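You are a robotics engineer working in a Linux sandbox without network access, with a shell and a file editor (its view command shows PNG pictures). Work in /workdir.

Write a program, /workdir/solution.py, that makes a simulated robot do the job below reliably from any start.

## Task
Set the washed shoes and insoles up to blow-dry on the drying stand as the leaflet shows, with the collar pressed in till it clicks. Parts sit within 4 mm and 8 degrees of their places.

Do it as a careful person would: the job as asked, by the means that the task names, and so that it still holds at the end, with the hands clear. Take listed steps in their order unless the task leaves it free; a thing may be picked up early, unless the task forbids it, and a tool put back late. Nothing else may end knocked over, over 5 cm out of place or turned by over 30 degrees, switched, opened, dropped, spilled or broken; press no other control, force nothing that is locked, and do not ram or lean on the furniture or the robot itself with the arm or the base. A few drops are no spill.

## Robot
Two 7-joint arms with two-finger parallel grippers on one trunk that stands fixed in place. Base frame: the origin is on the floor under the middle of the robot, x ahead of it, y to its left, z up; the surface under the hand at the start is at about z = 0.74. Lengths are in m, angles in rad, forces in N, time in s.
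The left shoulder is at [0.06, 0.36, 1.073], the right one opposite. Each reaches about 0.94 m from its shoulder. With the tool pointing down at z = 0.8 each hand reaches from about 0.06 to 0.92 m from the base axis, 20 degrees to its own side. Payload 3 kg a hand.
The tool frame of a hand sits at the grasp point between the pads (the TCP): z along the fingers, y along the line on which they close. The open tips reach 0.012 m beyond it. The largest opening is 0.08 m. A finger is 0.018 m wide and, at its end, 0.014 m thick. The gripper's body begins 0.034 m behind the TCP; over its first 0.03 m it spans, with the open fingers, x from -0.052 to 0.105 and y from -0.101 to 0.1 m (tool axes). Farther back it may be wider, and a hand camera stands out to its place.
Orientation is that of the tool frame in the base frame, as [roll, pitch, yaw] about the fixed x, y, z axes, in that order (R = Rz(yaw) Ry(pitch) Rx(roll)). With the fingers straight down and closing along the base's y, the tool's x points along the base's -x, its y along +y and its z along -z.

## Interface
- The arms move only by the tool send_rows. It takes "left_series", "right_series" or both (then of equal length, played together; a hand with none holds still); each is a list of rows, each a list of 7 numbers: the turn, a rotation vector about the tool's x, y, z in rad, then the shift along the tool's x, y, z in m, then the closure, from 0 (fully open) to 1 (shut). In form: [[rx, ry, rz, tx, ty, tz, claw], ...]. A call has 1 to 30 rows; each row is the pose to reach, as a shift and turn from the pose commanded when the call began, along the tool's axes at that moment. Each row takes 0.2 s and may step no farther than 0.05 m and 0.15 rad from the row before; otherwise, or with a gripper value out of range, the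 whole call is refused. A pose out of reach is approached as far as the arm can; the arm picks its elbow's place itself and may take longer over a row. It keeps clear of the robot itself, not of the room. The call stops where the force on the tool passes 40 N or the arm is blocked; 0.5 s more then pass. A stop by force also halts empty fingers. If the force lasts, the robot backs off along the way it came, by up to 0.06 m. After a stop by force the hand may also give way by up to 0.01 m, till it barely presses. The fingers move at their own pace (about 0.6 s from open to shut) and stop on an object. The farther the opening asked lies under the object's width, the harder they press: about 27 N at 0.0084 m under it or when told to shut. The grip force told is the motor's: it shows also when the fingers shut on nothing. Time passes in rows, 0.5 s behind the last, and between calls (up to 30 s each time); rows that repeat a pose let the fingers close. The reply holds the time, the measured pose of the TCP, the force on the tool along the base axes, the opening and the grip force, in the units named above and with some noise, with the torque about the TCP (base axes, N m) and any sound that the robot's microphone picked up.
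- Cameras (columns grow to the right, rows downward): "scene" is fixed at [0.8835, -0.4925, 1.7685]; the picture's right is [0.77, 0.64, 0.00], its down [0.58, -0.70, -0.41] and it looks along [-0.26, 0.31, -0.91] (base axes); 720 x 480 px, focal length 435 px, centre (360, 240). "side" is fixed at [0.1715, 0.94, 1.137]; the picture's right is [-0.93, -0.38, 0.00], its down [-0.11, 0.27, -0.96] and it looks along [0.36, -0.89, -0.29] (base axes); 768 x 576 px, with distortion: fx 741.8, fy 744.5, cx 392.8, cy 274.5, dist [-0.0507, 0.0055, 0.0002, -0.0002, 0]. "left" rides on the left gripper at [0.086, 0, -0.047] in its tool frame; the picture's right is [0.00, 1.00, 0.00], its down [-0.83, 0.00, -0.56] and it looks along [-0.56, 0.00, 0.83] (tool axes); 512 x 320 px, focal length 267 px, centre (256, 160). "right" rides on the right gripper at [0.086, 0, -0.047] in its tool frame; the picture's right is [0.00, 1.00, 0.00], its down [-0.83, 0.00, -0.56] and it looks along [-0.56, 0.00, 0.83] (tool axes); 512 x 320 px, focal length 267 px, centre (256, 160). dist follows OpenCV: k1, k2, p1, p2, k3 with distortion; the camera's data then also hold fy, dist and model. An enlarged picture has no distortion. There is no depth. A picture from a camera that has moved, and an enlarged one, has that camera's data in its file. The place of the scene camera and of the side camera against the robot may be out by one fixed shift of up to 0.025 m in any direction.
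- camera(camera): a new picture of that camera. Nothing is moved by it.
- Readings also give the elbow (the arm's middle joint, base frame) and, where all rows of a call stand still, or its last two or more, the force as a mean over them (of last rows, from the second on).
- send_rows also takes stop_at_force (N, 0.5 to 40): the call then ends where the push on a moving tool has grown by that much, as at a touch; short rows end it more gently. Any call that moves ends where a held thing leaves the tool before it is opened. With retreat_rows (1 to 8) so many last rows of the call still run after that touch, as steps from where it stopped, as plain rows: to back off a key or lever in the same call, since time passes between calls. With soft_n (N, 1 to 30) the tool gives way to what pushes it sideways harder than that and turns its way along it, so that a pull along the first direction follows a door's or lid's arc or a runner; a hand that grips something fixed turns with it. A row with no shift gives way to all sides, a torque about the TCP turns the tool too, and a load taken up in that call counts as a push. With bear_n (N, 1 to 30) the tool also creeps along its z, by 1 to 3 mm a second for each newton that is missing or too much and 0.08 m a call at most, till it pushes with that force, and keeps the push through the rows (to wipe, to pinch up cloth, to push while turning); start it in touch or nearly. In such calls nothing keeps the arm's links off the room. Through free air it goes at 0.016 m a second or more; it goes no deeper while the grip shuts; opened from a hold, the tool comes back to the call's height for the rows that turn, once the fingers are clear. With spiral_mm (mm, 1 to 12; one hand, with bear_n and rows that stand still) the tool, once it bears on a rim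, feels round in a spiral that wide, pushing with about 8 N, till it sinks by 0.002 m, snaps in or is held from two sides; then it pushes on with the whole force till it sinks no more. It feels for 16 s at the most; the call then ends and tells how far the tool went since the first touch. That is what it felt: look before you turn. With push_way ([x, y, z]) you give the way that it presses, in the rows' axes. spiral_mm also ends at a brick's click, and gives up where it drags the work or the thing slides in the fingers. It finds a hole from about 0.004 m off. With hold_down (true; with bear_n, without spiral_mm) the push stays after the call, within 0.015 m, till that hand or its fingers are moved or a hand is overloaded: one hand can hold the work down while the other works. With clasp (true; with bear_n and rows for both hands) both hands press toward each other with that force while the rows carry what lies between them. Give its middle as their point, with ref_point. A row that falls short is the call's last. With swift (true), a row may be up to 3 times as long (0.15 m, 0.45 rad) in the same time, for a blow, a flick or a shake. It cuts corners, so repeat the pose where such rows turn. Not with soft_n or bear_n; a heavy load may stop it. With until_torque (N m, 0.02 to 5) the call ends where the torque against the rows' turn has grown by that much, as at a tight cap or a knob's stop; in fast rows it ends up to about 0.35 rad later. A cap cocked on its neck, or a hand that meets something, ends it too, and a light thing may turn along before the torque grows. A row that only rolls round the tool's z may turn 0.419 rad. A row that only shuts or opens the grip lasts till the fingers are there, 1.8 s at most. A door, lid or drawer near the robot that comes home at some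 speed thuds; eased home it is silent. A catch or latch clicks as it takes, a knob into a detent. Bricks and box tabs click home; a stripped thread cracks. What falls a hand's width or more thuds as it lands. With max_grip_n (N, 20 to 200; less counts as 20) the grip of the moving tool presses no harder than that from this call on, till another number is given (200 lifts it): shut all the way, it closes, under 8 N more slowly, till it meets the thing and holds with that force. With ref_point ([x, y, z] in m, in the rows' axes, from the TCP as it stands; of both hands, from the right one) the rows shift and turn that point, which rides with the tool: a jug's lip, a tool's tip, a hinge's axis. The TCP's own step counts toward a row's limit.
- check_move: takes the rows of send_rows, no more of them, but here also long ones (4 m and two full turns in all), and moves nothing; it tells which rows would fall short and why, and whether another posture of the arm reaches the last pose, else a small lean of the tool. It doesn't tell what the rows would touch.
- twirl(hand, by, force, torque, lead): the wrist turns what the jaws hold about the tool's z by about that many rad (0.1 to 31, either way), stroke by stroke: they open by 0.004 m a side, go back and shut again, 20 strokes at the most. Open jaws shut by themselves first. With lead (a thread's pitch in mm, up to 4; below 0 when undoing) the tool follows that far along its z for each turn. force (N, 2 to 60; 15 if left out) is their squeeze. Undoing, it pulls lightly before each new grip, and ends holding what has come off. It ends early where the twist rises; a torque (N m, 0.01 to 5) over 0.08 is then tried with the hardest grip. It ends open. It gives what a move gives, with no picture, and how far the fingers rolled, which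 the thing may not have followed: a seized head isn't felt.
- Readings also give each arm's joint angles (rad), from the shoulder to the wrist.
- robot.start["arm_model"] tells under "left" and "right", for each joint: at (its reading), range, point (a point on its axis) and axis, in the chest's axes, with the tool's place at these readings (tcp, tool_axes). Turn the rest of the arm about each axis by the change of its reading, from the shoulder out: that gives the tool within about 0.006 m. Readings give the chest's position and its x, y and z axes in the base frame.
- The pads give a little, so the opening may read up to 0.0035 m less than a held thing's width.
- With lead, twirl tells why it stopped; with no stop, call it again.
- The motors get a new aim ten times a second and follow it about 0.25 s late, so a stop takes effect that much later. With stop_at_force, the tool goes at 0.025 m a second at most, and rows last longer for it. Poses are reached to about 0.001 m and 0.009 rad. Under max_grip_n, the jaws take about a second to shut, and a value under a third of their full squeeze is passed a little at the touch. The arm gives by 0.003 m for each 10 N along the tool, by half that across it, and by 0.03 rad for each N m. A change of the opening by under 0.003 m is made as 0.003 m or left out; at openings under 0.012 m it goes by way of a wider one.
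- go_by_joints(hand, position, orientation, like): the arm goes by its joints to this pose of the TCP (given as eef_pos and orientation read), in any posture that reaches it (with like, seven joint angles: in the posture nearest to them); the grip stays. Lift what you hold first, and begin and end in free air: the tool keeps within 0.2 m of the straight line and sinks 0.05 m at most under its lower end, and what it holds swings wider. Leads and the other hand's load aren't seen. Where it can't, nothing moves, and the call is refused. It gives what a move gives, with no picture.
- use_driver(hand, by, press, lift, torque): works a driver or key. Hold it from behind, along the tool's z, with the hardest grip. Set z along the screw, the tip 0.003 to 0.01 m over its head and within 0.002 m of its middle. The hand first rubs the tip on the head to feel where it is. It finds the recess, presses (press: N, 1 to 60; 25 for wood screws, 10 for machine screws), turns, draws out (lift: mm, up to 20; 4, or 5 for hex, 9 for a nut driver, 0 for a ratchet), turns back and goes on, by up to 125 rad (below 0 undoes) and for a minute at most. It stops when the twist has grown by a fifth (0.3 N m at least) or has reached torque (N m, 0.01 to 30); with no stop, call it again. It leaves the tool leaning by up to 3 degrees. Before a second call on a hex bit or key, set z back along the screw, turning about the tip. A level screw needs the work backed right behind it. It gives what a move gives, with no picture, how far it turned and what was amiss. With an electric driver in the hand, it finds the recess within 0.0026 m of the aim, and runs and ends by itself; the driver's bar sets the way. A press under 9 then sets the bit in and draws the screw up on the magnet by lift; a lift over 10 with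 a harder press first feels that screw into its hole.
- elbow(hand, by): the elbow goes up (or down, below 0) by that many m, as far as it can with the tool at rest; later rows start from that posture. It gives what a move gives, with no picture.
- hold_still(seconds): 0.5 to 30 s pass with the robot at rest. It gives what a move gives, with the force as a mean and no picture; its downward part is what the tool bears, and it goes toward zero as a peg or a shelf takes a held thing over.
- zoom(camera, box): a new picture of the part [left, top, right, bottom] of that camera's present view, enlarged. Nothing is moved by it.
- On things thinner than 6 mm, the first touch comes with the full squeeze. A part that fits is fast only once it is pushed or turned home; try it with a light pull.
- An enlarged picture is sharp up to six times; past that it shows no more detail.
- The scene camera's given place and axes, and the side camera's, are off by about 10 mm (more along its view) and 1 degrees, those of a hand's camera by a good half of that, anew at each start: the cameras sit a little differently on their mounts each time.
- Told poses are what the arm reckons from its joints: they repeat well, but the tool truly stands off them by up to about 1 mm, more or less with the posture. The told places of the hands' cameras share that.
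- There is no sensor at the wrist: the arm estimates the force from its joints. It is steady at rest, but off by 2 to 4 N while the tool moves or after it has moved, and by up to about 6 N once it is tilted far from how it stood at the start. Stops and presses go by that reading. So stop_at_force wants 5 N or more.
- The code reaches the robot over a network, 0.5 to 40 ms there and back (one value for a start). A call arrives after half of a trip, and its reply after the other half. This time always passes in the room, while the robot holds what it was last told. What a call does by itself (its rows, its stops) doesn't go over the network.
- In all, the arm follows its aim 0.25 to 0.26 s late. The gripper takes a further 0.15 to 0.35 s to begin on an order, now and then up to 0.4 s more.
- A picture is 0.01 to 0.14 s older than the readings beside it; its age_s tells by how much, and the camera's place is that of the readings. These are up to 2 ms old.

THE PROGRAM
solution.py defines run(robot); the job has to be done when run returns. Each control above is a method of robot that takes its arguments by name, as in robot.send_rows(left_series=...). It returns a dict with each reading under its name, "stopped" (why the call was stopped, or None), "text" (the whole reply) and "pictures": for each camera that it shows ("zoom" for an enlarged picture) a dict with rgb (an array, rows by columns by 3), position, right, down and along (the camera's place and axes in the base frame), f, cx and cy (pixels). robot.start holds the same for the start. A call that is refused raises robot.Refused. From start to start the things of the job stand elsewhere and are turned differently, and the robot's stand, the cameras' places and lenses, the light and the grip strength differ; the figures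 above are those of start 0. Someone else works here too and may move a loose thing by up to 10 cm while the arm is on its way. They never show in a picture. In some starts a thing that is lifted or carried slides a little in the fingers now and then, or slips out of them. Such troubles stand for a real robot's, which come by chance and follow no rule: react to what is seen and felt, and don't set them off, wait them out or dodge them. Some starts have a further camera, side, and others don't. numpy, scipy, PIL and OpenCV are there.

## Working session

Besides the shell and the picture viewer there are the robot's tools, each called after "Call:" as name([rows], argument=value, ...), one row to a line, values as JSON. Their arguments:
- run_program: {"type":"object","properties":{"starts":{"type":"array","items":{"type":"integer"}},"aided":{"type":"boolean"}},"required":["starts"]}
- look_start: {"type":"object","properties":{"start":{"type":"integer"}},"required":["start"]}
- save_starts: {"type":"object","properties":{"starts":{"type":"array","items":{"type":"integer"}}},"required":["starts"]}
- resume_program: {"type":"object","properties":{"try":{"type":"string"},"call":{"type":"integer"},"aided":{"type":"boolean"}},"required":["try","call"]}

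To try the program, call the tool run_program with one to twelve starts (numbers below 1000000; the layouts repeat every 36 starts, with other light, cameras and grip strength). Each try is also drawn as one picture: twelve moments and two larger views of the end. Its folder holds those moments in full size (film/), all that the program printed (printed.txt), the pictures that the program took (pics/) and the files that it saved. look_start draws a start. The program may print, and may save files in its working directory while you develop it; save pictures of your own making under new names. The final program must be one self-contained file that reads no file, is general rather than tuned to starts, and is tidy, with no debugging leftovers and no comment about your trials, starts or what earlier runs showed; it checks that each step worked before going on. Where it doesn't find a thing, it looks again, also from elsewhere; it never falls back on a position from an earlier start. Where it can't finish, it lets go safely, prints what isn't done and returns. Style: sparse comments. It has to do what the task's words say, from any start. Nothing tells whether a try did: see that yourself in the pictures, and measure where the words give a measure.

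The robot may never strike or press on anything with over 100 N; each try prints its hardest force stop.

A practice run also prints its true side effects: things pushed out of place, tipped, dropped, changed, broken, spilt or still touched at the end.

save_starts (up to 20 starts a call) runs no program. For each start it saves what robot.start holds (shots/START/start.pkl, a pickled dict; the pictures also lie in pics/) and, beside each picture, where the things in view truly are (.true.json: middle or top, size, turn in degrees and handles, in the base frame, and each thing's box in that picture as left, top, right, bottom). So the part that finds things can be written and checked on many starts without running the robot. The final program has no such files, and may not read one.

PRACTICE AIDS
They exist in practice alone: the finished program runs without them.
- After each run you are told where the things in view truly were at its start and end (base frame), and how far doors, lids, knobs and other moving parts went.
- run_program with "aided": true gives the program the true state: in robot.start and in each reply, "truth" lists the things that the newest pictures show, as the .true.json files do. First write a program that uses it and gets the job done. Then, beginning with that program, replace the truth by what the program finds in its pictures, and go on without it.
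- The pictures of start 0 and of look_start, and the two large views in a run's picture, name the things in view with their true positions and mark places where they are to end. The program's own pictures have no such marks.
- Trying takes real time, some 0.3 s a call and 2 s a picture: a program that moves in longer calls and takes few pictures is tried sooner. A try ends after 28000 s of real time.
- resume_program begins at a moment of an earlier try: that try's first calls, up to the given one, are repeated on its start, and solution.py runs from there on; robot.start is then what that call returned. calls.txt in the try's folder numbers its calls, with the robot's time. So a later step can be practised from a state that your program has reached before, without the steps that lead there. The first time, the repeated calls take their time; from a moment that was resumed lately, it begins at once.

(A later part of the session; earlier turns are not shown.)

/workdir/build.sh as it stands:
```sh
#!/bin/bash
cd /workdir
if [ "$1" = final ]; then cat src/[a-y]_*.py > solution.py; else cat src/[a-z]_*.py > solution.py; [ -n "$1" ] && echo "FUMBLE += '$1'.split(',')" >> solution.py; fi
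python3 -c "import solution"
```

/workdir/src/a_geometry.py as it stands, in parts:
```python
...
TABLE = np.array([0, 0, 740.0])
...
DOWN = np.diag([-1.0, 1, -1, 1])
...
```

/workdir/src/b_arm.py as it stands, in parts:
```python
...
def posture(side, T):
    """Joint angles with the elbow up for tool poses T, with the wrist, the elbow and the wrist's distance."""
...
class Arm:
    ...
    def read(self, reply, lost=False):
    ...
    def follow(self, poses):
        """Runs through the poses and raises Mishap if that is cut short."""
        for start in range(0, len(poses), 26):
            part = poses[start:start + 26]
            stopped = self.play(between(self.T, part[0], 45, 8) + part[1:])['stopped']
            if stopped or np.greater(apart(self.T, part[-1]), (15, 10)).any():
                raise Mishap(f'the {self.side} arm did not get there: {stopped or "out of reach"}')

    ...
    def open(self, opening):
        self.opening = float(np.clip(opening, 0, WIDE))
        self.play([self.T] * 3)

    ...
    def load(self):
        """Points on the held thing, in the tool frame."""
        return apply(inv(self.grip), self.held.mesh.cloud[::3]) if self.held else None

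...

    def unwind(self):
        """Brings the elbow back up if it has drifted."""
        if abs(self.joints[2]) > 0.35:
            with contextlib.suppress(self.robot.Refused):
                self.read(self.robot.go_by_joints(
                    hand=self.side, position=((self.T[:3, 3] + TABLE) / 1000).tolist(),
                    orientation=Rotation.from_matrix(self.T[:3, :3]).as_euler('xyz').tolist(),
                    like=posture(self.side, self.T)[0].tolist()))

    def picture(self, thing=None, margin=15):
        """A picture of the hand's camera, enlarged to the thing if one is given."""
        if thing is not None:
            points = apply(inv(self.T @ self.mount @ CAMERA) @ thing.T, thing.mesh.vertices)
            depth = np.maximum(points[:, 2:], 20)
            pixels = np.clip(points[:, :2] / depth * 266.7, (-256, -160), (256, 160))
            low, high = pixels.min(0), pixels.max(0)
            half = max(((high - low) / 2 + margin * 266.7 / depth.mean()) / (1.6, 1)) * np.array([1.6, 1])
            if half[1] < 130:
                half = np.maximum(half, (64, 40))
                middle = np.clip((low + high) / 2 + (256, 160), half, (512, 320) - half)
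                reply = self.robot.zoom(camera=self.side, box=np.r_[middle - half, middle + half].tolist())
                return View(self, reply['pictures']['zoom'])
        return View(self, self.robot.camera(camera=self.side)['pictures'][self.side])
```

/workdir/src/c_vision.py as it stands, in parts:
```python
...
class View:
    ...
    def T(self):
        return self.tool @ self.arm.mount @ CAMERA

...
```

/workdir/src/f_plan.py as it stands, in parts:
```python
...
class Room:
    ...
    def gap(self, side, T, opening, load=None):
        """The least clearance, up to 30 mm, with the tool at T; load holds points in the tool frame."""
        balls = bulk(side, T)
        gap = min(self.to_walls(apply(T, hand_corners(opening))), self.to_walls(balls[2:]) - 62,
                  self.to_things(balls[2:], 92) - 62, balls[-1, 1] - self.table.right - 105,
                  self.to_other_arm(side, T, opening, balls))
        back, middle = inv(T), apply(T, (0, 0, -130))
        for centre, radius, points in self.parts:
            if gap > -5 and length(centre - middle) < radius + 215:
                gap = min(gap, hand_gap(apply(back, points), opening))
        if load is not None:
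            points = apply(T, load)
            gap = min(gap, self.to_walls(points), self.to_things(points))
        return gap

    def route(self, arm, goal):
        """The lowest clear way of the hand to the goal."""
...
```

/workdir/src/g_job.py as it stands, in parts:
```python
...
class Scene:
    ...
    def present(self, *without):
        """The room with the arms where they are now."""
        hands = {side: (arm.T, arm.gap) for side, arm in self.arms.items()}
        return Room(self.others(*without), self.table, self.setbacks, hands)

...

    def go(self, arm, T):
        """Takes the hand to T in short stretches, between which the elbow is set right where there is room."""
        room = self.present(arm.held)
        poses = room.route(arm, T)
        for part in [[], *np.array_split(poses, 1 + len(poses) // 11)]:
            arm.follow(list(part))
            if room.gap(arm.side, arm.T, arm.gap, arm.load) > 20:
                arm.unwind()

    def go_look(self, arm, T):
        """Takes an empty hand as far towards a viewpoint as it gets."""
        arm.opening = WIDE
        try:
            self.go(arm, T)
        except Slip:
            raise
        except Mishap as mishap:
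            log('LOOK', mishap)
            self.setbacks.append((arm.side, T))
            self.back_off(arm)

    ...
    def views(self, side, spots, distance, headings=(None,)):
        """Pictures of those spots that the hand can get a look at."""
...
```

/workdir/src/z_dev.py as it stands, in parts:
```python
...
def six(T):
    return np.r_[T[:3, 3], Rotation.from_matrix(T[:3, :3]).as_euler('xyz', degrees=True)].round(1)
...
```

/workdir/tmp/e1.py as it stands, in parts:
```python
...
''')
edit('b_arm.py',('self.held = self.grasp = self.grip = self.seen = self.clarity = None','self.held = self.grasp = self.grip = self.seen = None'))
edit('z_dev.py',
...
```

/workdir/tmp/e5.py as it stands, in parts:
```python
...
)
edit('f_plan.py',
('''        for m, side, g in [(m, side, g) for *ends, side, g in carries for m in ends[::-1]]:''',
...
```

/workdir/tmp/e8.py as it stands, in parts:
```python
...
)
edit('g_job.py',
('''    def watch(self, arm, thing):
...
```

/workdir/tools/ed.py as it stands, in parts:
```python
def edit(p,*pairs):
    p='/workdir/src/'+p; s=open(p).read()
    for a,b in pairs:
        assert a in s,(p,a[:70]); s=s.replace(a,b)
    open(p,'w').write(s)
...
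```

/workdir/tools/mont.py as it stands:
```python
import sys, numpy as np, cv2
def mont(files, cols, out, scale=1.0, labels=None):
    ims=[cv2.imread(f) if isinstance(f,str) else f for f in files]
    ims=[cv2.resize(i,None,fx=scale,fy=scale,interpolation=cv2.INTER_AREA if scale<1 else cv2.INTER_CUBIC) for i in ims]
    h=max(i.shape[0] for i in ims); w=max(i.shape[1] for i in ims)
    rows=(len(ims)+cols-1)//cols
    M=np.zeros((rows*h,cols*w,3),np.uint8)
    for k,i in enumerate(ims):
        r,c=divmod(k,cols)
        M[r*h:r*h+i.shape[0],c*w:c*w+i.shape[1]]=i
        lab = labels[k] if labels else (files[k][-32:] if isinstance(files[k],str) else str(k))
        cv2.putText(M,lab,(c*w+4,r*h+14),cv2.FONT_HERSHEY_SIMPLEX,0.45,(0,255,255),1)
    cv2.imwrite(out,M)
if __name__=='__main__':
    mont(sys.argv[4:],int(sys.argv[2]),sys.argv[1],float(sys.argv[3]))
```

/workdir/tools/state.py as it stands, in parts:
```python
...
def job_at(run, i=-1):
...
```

```bash
cd /workdir; sed -n 1,8p runs/029_start23/log.txt | cut -c1-200; awk -F'[][ ]' '$2>=500 && $2<=520' runs/029_start23/log.txt | grep -vE "base shown|fit stand|regrip"| cut -c1-200; cat > tmp/t.py <<'E'
from tools.state import *
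for k in range(12,24):
    job=job_at('029_start%d'%k); print(k,vars(job.table))
D=pickle.load(open('/workdir/runs/029_start23/views.pkl','rb'))
for d in D:
    if 12<d['n']<30 or 505<d['n']<520: print(d['n'],d['side'],six(d['T']@DOWN),posture(d['side'],d['T'])[0],posture(d['side'],d['T'])[1:3])
E
./py tmp/t.py
```

```text
[13 21s]   unwind left None [-0.07 -0.7  -0.37  2.73 -0.27  1.09 -1.02] -> [-0.46 -0.65  0.    2.74 -0.    1.06 -1.25] off 0.5
[18 31s]   rows {} F [-0.3 -0.1  0. ] gap 0.0801 STOP stopped in row 8 (right hand): the arm was blocked (forearm on something outside); the commanded pose is now the measured one []
[18 31s] LOOK the right arm did not get there: stopped in row 8 (right hand): the arm was blocked (forearm on something outside); the commanded pose is now the measured one
[24 39s]   unwind right None [ 0.44  0.36 -0.41  1.67  0.15  1.14 -0.47] -> [ 0.08  0.33  0.    1.67 -0.01  1.14 -0.37] off 0.2
[29 45s] find leaflet 1.17 [921.4 142.8  -0.   -0.   -0.  -89. ]
[29 45s] find stand 1.21 [619.2 124.7   0.   -0.    0.  -88.8]
[29 45s] mounts {'left': array([ 2.41, -1.11, -2.69, -0.04, -0.25, -0.12]), 'right': array([ 3.7 , -6.41, -2.47, -0.43,  0.3 ,  0.15])} cpu 0.1
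[29 45s] find dryer holder 1.57 [ 733.8 -129.9    0.     0.     0.  -175.4]
[503 649s] touch: left 0.3
[503 649s] put: left 0.3
[504 651s]   open right 11 -> gap 10.6 F [-1.  -0.8  0.7] q [ 0.92  1.02  0.01  1.2  -0.24  1.11 -0.53]
[508 653s]  fit insole 2 q 0.49 [514.  182.7  12.   -2.6  -0.  -90.1] moved 2.8 2.9
[508 653s]  fit insole 2 q 0.95 [514.9 182.7  12.2   2.5  -0.1 -89.3] moved 6.0 5.2
[508 653s] placed [-0.7 -1.7  0.2  2.5 -0.1 -0.5] [1.5 2.6] truth-est [-1.1  1.5  0.5] tilt 5/3
[511 662s]   rows {} F [-0.2 -0.5 -0.1] gap 0.0106 STOP stopped in row 8 (right hand): the arm was blocked (forearm on something outside); the commanded pose is now the measured one []
[511 662s] MISHAP the right arm did not get there: stopped in row 8 (right hand): the arm was blocked (forearm on something outside); the commanded pose is now the measured one
[514 669s]   unwind left None [ 0.04  0.49  0.39  1.8  -0.23  1.11 -3.13] -> [ 0.35  0.46  0.04  1.8  -0.04  1.09 -3.25] off 0.6
[520 676s]  fit shoe 3 q 0.77 [574.8 181.8  12.    0.   -0.  -88.6] moved 1.2 0.2
[520 676s]  fit shoe 3 q 0.71 [662.8 184.1  12.    0.   -0.  -89.4] moved 0.6 0.5
[520 676s]  fit insole 3 q 0.81 [517.9 182.5  12.2   4.9  -0.1 -89.2] moved 3.0 2.4
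[520 676s]  fit spout 2 q 0.98 [666.6  94.1  53.6  -0.3  -4.  -92.4] moved 0.9 1.9
[520 676s]  fit spout 3 q 0.83 [577.5  92.4  54.6   1.4  -3.6 -88.5] moved 0.5 1.0
12 {'front': np.float64(315.0), 'back': np.float64(1145.0), 'right': np.float64(-630.0), 'left': np.float64(650.0), 'clear': 0}
13 {'front': np.float64(215.0), 'back': np.float64(1045.0), 'right': np.float64(-575.0), 'left': np.float64(705.0), 'clear': 0}
14 {'front': np.float64(215.0), 'back': np.float64(1045.0), 'right': np.float64(-730.0), 'left': np.float64(550.0), 'clear': 0}
15 {'front': np.float64(215.0), 'back': np.float64(1045.0), 'right': np.float64(-625.0), 'left': np.float64(655.0), 'clear': 0}
16 {'front': np.float64(315.0), 'back': np.float64(1145.0), 'right': np.float64(-725.0), 'left': np.float64(555.0), 'clear': 0}
17 {'front': np.float64(215.0), 'back': np.float64(1045.0), 'right': np.float64(-625.0), 'left': np.float64(655.0), 'clear': 0}
18 {'front': np.float64(215.0), 'back': np.float64(1045.0), 'right': np.float64(-675.0), 'left': np.float64(605.0), 'clear': 0}
19 {'front': np.float64(310.0), 'back': np.float64(1140.0), 'right': np.float64(-680.0), 'left': np.float64(600.0), 'clear': 0}
20 {'front': np.float64(210.0), 'back': np.float64(1040.0), 'right': np.float64(-580.0), 'left': np.float64(700.0), 'clear': 0}
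21 {'front': np.float64(210.0), 'back': np.float64(1040.0), 'right': np.float64(-580.0), 'left': np.float64(700.0), 'clear': 0}
22 {'front': np.float64(215.0), 'back': np.float64(1045.0), 'right': np.float64(-625.0), 'left': np.float64(655.0), 'clear': 0}
23 {'front': np.float64(215.0), 'back': np.float64(1045.0), 'right': np.float64(-525.0), 'left': np.float64(755.0), 'clear': 0}
14 left [360.9 509.5 308.7  -0.1   0.2 -45.2] [-0.46 -0.65  0.    2.74 -0.    1.06 -1.25] (array([282.67, 470.32, 515.92]), array([-52.93, 304.05, 634.3 ]))
19 right [ 398.4 -273.6  312.9    0.1    0.3   51.4] [ 0.25 -0.61  0.    2.7  -0.    1.06 -0.64] (array([ 314.08, -294.91,  520.33]), array([ -48.4 , -387.77,  639.83]))
22 right [ 742.5 -262.7  309.4   -0.2   -0.1   60.4] [ 0.14  0.46  0.    1.49 -0.    1.19 -0.91] (array([ 654.54, -275.15,  516.04]), array([ 270.95, -329.89,  580.51]))
26 right [ 670.3 -360.   309.4    0.5    0.2  -15. ] [-0.    0.21  0.    1.86  0.01  1.08  0.25] (array([ 582.64, -361.33,  516.54]), array([ 205.26, -360.37,  625.52]))
29 right [ 392.7 -266.3  309.9   -0.3    0.3  -60.2] [ 0.27 -0.61  0.    2.71  0.    1.05  1.32] (array([ 309.25, -290.28,  517.4 ]), array([ -50.51, -390.91,  638.78]))
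506 right [510.3 218.2 124.5  -3.3  14.7  90.3] [ 0.96  0.95  0.    1.12 -0.2   1.26 -0.55] (array([452.3 , 197.32, 340.82]), array([ 235.29, -110.98,  451.03]))
507 right [510.3 218.2 124.5  -3.3  14.7  90.3] [ 0.96  0.95  0.    1.12 -0.2   1.26 -0.55] (array([452.3 , 197.32, 340.82]), array([ 235.29, -110.98,  451.03]))
508 left [ 699.   226.5  202.    -0.1  -23.8 -164.9] [ 0.16  0.7   0.    1.34  0.16  1.49 -2.77] (array([698.94, 259.64, 424.47]), array([323.07, 318.68, 522.09]))
515 left [621.3 134.4 179.7   0.3 -12.  149.8] [ 0.39  0.45  0.    1.81 -0.03  1.09 -3.27] (array([579.67, 147.26, 400.37]), array([256.81, 279.43, 580.88]))
517 left [ 666.9  237.9  150.9   -0.1  -23.4 -164.8] [ 0.15  0.64  0.    1.57  0.16  1.31 -2.79] (array([665.12, 268.15, 373.78]), array([311.99, 321.75, 537.22]))
```

```bash
cd /workdir; cat > solution.py <<'E'
def run(robot):
    s=robot.start
    print(s['right_joint angles'], s['right_elbow'], s['right_eef_pos'], s['right_orientation'])
E
```

```text
(no output)
```

Call:
resume_program(try="029_start23", call=17)

```text
start 23: the program ran to its end; ended at 28 s after 0 calls; force stops 0; side effects: none; picture: runs/030_start23/film.png
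truly, at the start (base frame, m): drying stand middle [0.62, 0.124, 0.761], turned -89.0 degrees; washed green shoe middle [0.326, 0.188, 0.774], turned -111.0 degrees; washed insole middle [0.708, 0.431, 0.782], turned -100.0 degrees; pipe joiner middle [0.787, 0.072, 0.771], turned 145.0 degrees; air spout middle [0.539, -0.355, 0.768], turned 179.0 degrees; washed green shoe middle [0.552, 0.443, 0.774], turned -77.0 degrees; washed insole middle [0.748, 0.424, 0.782], turned -100.0 degrees; pipe joiner middle [0.437, 0.106, 0.771], turned -168.0 degrees; air spout middle [0.485, -0.262, 0.768], turned -128.0 degrees; scent cartridge middle [0.523, -0.124, 0.751], turned -5.0 degrees; travel hair dryer middle [0.803, -0.261, 0.761], turned -100.0 degrees; dryer collar middle [0.652, -0.271, 0.76], turned -70.0 degrees; wooden dryer holder middle [0.734, -0.13, 0.758], turned -85.0 degrees; wooden insole holder middle [0.73, 0.428, 0.76], turned -100.0 degrees
truly, at the end (base frame, m): drying stand middle [0.62, 0.124, 0.761], turned -89.0 degrees; washed green shoe middle [0.326, 0.188, 0.774], turned -111.0 degrees; washed insole middle [0.708, 0.431, 0.782], turned -100.0 degrees; pipe joiner middle [0.787, 0.072, 0.771], turned 145.0 degrees; air spout middle [0.539, -0.355, 0.768], turned 179.0 degrees; washed green shoe middle [0.552, 0.443, 0.774], turned -77.0 degrees; washed insole middle [0.748, 0.424, 0.782], turned -100.0 degrees; pipe joiner middle [0.437, 0.106, 0.771], turned -168.0 degrees; air spout middle [0.485, -0.262, 0.768], turned -128.0 degrees; scent cartridge middle [0.523, -0.124, 0.751], turned -5.0 degrees; travel hair dryer middle [0.803, -0.261, 0.761], turned -100.0 degrees; dryer collar middle [0.652, -0.271, 0.76], turned -70.0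 degrees
[0.344, -0.579, -0.185, 2.616, -0.12, 1.101, 0.07] [-0.0341, -0.41, 1.3819] [0.422, -0.3082, 1.0738] [-3.135, -0.002, -2.967]
```

Call:
resume_program(try="029_start23", call=18)

```text
start 23: the program ran to its end; ended at 31 s after 0 calls; force stops 0; side effects: none; picture: runs/031_start23/film.png
truly, at the start (base frame, m): drying stand middle [0.62, 0.124, 0.761], turned -89.0 degrees; washed green shoe middle [0.326, 0.188, 0.774], turned -111.0 degrees; washed insole middle [0.708, 0.431, 0.782], turned -100.0 degrees; pipe joiner middle [0.787, 0.072, 0.771], turned 145.0 degrees; air spout middle [0.539, -0.355, 0.768], turned 179.0 degrees; washed green shoe middle [0.552, 0.443, 0.774], turned -77.0 degrees; washed insole middle [0.748, 0.424, 0.782], turned -100.0 degrees; pipe joiner middle [0.437, 0.106, 0.771], turned -168.0 degrees; air spout middle [0.485, -0.262, 0.768], turned -128.0 degrees; scent cartridge middle [0.523, -0.124, 0.751], turned -5.0 degrees; travel hair dryer middle [0.803, -0.261, 0.761], turned -100.0 degrees; dryer collar middle [0.652, -0.271, 0.76], turned -70.0 degrees; wooden dryer holder middle [0.734, -0.13, 0.758], turned -85.0 degrees; wooden insole holder middle [0.73, 0.428, 0.76], turned -100.0 degrees
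truly, at the end (base frame, m): drying stand middle [0.62, 0.124, 0.761], turned -89.0 degrees; washed green shoe middle [0.326, 0.188, 0.774], turned -111.0 degrees; washed insole middle [0.708, 0.431, 0.782], turned -100.0 degrees; pipe joiner middle [0.787, 0.072, 0.771], turned 145.0 degrees; air spout middle [0.539, -0.355, 0.768], turned 179.0 degrees; washed green shoe middle [0.552, 0.443, 0.774], turned -77.0 degrees; washed insole middle [0.748, 0.424, 0.782], turned -100.0 degrees; pipe joiner middle [0.437, 0.106, 0.771], turned -168.0 degrees; air spout middle [0.485, -0.262, 0.768], turned -128.0 degrees; scent cartridge middle [0.523, -0.124, 0.751], turned -5.0 degrees; travel hair dryer middle [0.803, -0.261, 0.761], turned -100.0 degrees; dryer collar middle [0.652, -0.271, 0.76], turned -70.0 degrees
[0.45, -0.616, -0.19, 2.695, -0.127, 1.061, -0.539] [-0.0381, -0.425, 1.3779] [0.3985, -0.2735, 1.0529] [3.14, -0.005, -2.245]
```

```bash
cd /workdir; cat > tmp/e.py <<'E'
from tools.ed import *
cut('g_job.py',"    def go(self","    def go_look(self",'''    def go(self, arm, T):
        """Takes the hand to T in stretches and sets the elbow right between them, the more often the nearer the wall."""
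        room = self.present(arm.held)
        poses = room.route(arm, T)
        while True:
            elbows = posture(arm.side, np.array([arm.T, *poses[:10]]))[2]
            stretch = int(np.clip((elbows[:, 1].min() - self.table.right - 100) / 12, 3, 10))
            if abs(arm.joints[2]) > 0.035 * stretch and room.gap(arm.side, arm.T, arm.gap, arm.load) > 16:
                arm.unwind()
            if not poses:
                return
            stretch = 3 if abs(arm.joints[2]) > 0.5 else stretch
            arm.follow(poses[:stretch])
            poses = poses[stretch:]

''')
cut('b_arm.py',"    def unwind(self","    def picture(self",'''    def unwind(self):
        """Brings the elbow, which drifts as the hand moves, back up."""
        with contextlib.suppress(self.robot.Refused):
            self.read(self.robot.go_by_joints(
                hand=self.side, position=((self.T[:3, 3] + TABLE) / 1000).tolist(),
                orientation=Rotation.from_matrix(self.T[:3, :3]).as_euler('xyz').tolist(),
                like=posture(self.side, self.T)[0].tolist()))

''')
edit('f_plan.py',("self.table.right - 105","self.table.right - 125"))
E
./py tmp/e.py; ./build.sh; awk -F'[][ ]' '$2>=50 && $2<=96' runs/029_start17/log.txt | grep -vE "base shown|fit stand|unwind"| cut -c1-170; ./py tools/mont.py tmp/m.jpg 4 0.75 $(ls runs/029_start17/fit_0{6,7,8}*shoe*.jpg | head -8); ls runs/029_start17/fit_0{6,7,8}*shoe*.jpg | head -8
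```

```text
[51 92s] mounts {'left': array([ 1.45,  8.89, -1.72, -0.17, -0.29, -0.28]), 'right': array([-1.21, -0.9 ,  1.89, -0.05, -0.33, -0.14])} cpu 0.1
[51 92s] mounts {'left': array([ 1.55,  8.79, -1.82, -0.18, -0.25, -0.29]), 'right': array([-1.21, -0.9 ,  1.89, -0.04, -0.29, -0.14])} cpu 1.9
[51 92s]     leaflet [926.8  -6.2  -0.   -0.   -0.  -91.3] moved 2.5 0.0
[51 92s] plan shoe 12.1 1 Stop
[51 92s] TAKE left shoe grasp [14.  0. 40.  0.  0.  0.] opening 71.5 tool [337.6  51.   40.    0.    0.  -79.6]
[55 102s]  fit shoe 1 q 0.99 [335.5  64.3  -0.    0.    0.  -79.6] moved 0.6 0.1
[57 103s]  fit shoe 1 q 0.99 [335.4  64.8  -0.   -0.    0.  -79.3] moved 0.5 0.2
[63 111s]   open left 0 -> gap 51.8 F [ 0.6 -0.8  1.1] q [ 0.74  0.31  0.07  2.64 -0.13  0.19 -0.45]
[64 111s]  grip shoe q 0.95 delta [ 1.   0.1  0.7 -0.4  0.6 -0.1]
[64 111s] PUT [656.2  75.5  12.   -0.   -0.  -93.4] tool [655.4  61.5  51.5  -0.   -0.  -93.4] F [ 0.6 -0.8  1.1]
[68 118s] TRUTH off washed green shoe 36.8 [656.  63.  47.] -94.0 1
[69 118s] regrip 0.19 0.88 [ -5.1  -1.6   5.8  -1.7 -15.8   1.7]
[69 118s] ADOPT
[70 121s]   rows {} F [-1.9  0.   3. ] gap 0.0459 STOP stopped in row 7 (left hand): the force on the tool passed its limit at 40 N (the readings are from after the stop)
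[70 121s] MISHAP the left arm did not get there: stopped in row 7 (left hand): the force on the tool passed its limit at 40 N (the readings are from after the stop); the 
[70 121s] plan shoe 16.2 1 InHand
[70 121s] PUT [655.8  75.1  12.    0.   -0.  -93.3] tool [656.9  64.4  58.4  -1.3  15.8 -92. ] F [-1.9  0.   3. ]
[73 123s] TRUTH off washed green shoe 29.1 [657.  72.  52.] -93.0 1
[74 123s] regrip 0.61 0.9 [-2.7  2.6  6.9 -0.  -8.7 -0.6]
[74 123s] ADOPT
[76 126s]   rows {} F [-1.1  0.5  0.3] gap 0.0459 STOP stopped in row 3 (left hand): the force on the tool passed its limit at 42 N (the readings are from after the stop)
[76 126s] MISHAP the left arm did not get there: stopped in row 3 (left hand): the force on the tool passed its limit at 42 N (the readings are from after the stop); the 
[76 126s] plan shoe 20.0 1 InHand
[76 126s] PUT [656.1  75.2  12.    0.   -0.  -93.4] tool [654.7  64.2  65.9  -1.7  24.5 -93. ] F [-1.1  0.5  0.3]
[79 129s] TRUTH off washed green shoe 21.6 [656.  74.  59.] -93.0 0
[80 129s] regrip 0.59 0.98 [-9.5 -0.4 18.3  0.6 -1.7  0.5]
[80 129s] ADOPT
[85 132s] regrip 0.99 0.99 [-1.8 -0.1  0.2 -0.2  1.1 -0.1]
[89 137s]   rows {'stop_at_force': 7} F [1.  0.6 0.7] gap 0.0459 STOP stopped in row 3 (left hand): FORCE []
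[89 137s] touch: left 2.7
[89 137s] put: left 2.7
[90 139s]   open left 57.9 -> gap 57.8 F [0.2 0.4 0.6] q [ 0.66  0.81 -0.13  1.49 -0.33  1.12 -0.87]
[93 141s]  fit shoe 1 q 0.94 [656.8  75.1  12.    0.   -0.  -93.2] moved 0.8 0.1
[93 141s] placed [ 0.2  0.7 -0.  -0.   0.   0.1] [0.8 0.1] truth-est [-0.4  0.2  0.5] tilt 0/0
[93 141s] plan shoe 15.7 1 Stop
[93 141s] TAKE left shoe grasp [14.  0. 40.  0.  0.  0.] opening 71.5 tool [ 645.5  299.4   40.    -0.     0.  -117.2]
[96 145s] TRUTH off washed green shoe 80.5 [615. 383.  34.] -121.0 0
[96 145s]  fit shoe 1 q 0.19 [ 650.6  310.8    0.    -0.     0.  -116.5] moved 1.7 0.7
[96 145s] MISHAP the shoe is not where it was
runs/029_start17/fit_064_shoe.jpg
runs/029_start17/fit_069_shoe.jpg
runs/029_start17/fit_074_shoe.jpg
runs/029_start17/fit_080_shoe.jpg
runs/029_start17/fit_085_shoe.jpg
```

View /workdir/tmp/m.jpg

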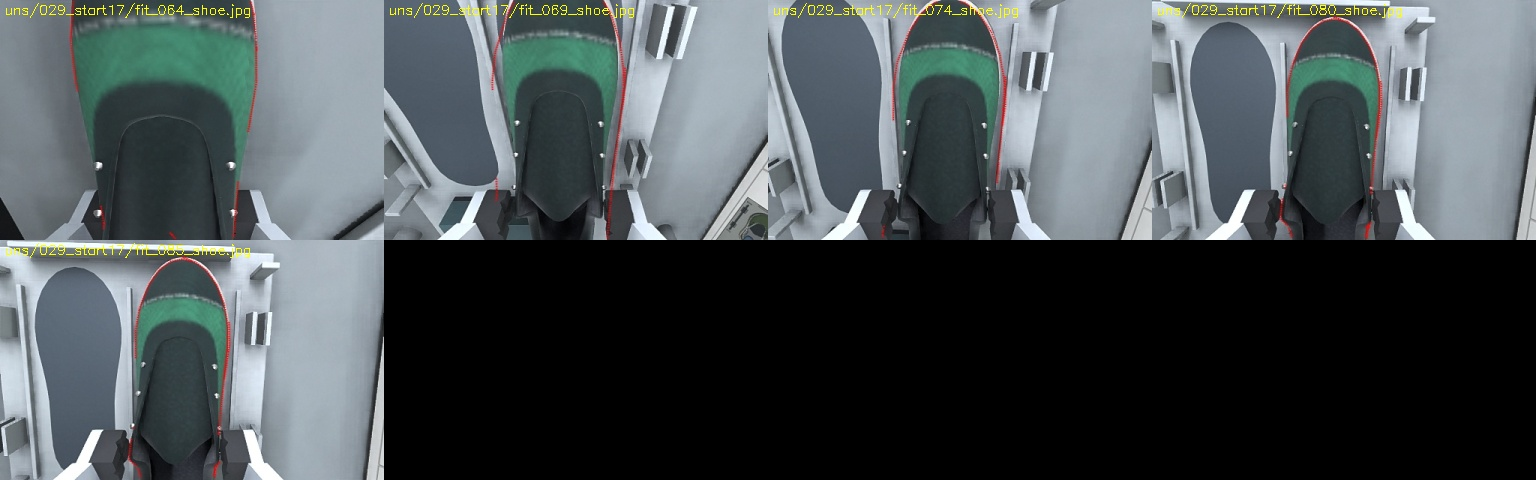

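```bash
cd /workdir; awk -F'[][ ]' '$2>=350 && $2<=720' runs/029_start12/log.txt | grep -vE "base shown|fit stand|regrip|  fit (sho|ins|spo|col|joi)|stop_at|unwind.*off|open "| cut -c1-190 | head -60
```

```text
[352 444s]  grip collar q 0.93 delta [ 0.5 -0.2 -0.6  0.3  0.1  0. ]
[352 444s] PUT [ 777.4 -117.5   34.    -0.     0.    80. ] tool [ 777.4 -117.5   63.4   -0.     0.    80. ] F [ 0.6  1.9 -1.7]
[366 458s] touch: left 1.4
[367 460s]   rows {'bear_n': 25} F [-15.2  -3.1  24.7] gap 0.0556 STOP  ['heard: snap']
[367 460s] put: left 0.1
[369 464s] MISHAP the right arm did not get there: out of reach
[380 480s]  fit dryer holder 3 q 0.98 [ 839.2 -239.4    0.     0.     0.  -179.8] moved 1.0 0.0
[380 480s] plan dryer 28.1 2 Stop
[380 480s] TAKE right dryer grasp [  0.   0.  65. -90.  90.   0.] opening 69.5 tool [570.5 -87.1  25.3   5.6   5.2 -59.7]
[384 491s]  fit dryer 1 q 0.89 [ 603.4 -143.    19.4   84.8    5.6 -150.5] moved 0.2 0.3
[386 492s]  fit dryer 1 q 0.87 [ 603.4 -143.1   19.4   84.8    5.6 -150.3] moved 0.1 0.1
[393 500s]  grip dryer q 0.76 delta [-0.8 -1.1  4.8 -0.3  3.9  0.1]
[393 500s] PUT [ 777.2 -117.4   46.     0.     0.  -175.1] tool [ 778.8 -122.6  112.1    2.    86.1  -82.7] F [-0.1  0.1 -0.5]
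[399 509s] ADOPT
[403 512s] TRUTH off travel hair dryer 11.3 [ 737. -133.  158.] -175.0 12
[408 517s] touch: left 26.3
[409 517s] TRUTH off travel hair dryer 11.8 [ 737. -132.  144.] -175.0 12
[410 520s]   rows {'bear_n': 9, 'soft_n': 5} F [-2.1 -3.   7.1] gap 0.0522 STOP  []
[410 520s] bear: left 25.9 off [ 0.2  0.2  0.7 -0.   0.2 -0.1]
[411 536s]   SPIRAL ['the right tool went since the first touch: [-0.0009, -0.0021, -0.0002]']
[411 536s]   rows {'bear_n': 9, 'spiral_mm': 3} F [ 4.1 -0.2 -0.3] gap 0.0518 STOP  []
[411 536s] spiral: left 25.7 off [-0.3 -1.1 -1.2  0.4  0.2 -0.4]
[412 537s] MISHAP the dryer does not go down into its place
[412 537s] plan dryer 27.2 2 InHand
[412 537s] PUT [ 777.2 -117.4   46.     0.     0.   154.9] tool [ 773.3 -128.7  114.8    3.    77.5 -111.9] F [ 0.5 -3.3 -4.5]
[414 540s] TRUTH off travel hair dryer 11.2 [ 736. -109.  181.] 155.0 10
[415 540s] ADOPT
[419 544s] TRUTH off travel hair dryer 11.1 [ 734. -110.  156.] 155.0 13
[424 549s] touch: left 27.0
[425 549s] TRUTH off travel hair dryer 11.0 [ 735. -109.  144.] 155.0 13
[426 552s]   rows {'bear_n': 9, 'soft_n': 5} F [-0.8 -0.9  6.6] gap 0.0518 STOP  []
[426 552s] bear: left 26.8 off [ 0.2  0.2  0.8  0.1  0.4 -0.3]
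[427 568s]   SPIRAL ['the right tool went since the first touch: [-0.0004, -0.0029, -0.0001]']
[427 568s]   rows {'bear_n': 9, 'spiral_mm': 3} F [ 0.3 -1.8  2.7] gap 0.0518 STOP  []
[427 568s] spiral: left 26.8 off [-0.5  1.1 -1.6  0.5  0.2 -0.1]
[428 569s] MISHAP the dryer does not go down into its place
[428 569s] plan dryer 28.0 2 InHand
[428 569s] PUT [ 839.2 -239.4   15.     0.     0.   150.2] tool [ 834.2 -250.5   82.5    2.9   74.1 -116.7] F [ 1.7 -2.6 -4.9]
[430 573s] TRUTH off travel hair dryer 11.1 [ 798. -228.  142.] 151.0 11
[431 573s] ADOPT
[435 578s] TRUTH off travel hair dryer 11.8 [ 799. -222.  128.] 150.0 32
[440 583s] touch: left 7.7
[441 583s] TRUTH off travel hair dryer 11.9 [ 799. -223.  103.] 151.0 34
[442 586s]   rows {'bear_n': 9, 'soft_n': 5} F [2.1 1.3 5.9] gap 0.0518 STOP  []
[442 586s] bear: left 5.8 off [ 1.  -0.   1.3 -0.2  0.  -0.3]
[443 592s]   SPIRAL ['the right tool went since the first touch: [-0.002, -0.009, -0.0303]', 'stopped in row 8 (right hand): it sank and bears again, or is held from two sides; the commanded
[443 592s]   rows {'bear_n': 9, 'spiral_mm': 3} F [-1.1 -3.  -3.9] gap 0.0518 STOP stopped in row 8 (right hand): it sank and bears again, or is held from two sides; the commanded pose is no
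[443 592s] spiral: left -24.4 off [-4.4  2.5 -5.7  2.  -9.1 -0.5]
[443 592s] put: left -24.4
[446 596s] TRUTH off travel hair dryer 23.1 [ 805. -226.   55.] 150.0 86
[446 596s]  fit dryer holder 1 q 0.66 [ 838.6 -239.9    0.     0.     0.  -179.8] moved 0.8 0.0
[447 596s]  fit dryer 1 q 0.35 [ 837.8 -242.4    7.6    0.     1.8  146.7] moved 3.3 3.5
[447 596s] MISHAP the dryer is not where it was
[457 610s]  fit dryer holder 3 q 0.71 [ 839.1 -239.4    0.     0.     0.  -179.9] moved 0.7 0.1
[457 610s] find dryer 1.07 [ 808.5 -307.    56.1   85.4    8.6  150. ]
[469 630s] find dryer 1.1 [ 808.2 -307.5   56.3   85.7    8.6  150. ]
[469 630s] plan dryer 49.5 3 Stop
[469 630s] TAKE right dryer grasp [  0.   0.  65. -80. -90.   0.] opening 69.5 tool [ 839.9 -251.    61.1    1.4   -4.2   60.7]
[471 640s]  fit dryer 1 q 0.95 [ 807.8 -307.2   56.3   85.7    8.6  150. ] moved 0.5 0.0
[473 641s]  fit dryer 1 q 0.88 [ 808.  -306.9   56.3   85.7    8.6  150. ] moved 0.3 0.0
```

```bash
cd /workdir && ls && wc -l src/* && cat build.sh && ls runs | tail -20
```

```text
bak
base.py
build.sh
exp1.py
pics
py
runs
shots
solution.py
src
start0
tmp
tools
   296 src/a_geometry.py
   193 src/b_arm.py
   152 src/c_vision.py
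   161 src/d_things.py
   215 src/e_find.py
   315 src/f_plan.py
   614 src/g_job.py
   144 src/z_dev.py
  2090 total
#!/bin/bash
cd /workdir
if [ "$1" = final ]; then cat src/[a-y]_*.py > solution.py; else cat src/[a-z]_*.py > solution.py; [ -n "$1" ] && echo "FUMBLE += '$1'.split(',')" >> solution.py; fi
python3 -c "import solution"
026_start8
027_start1
028_start1
028_start11
028_start2
028_start3
029_start12
029_start13
029_start14
029_start15
029_start16
029_start17
029_start18
029_start19
029_start20
029_start21
029_start22
029_start23
030_start23
031_start23
```

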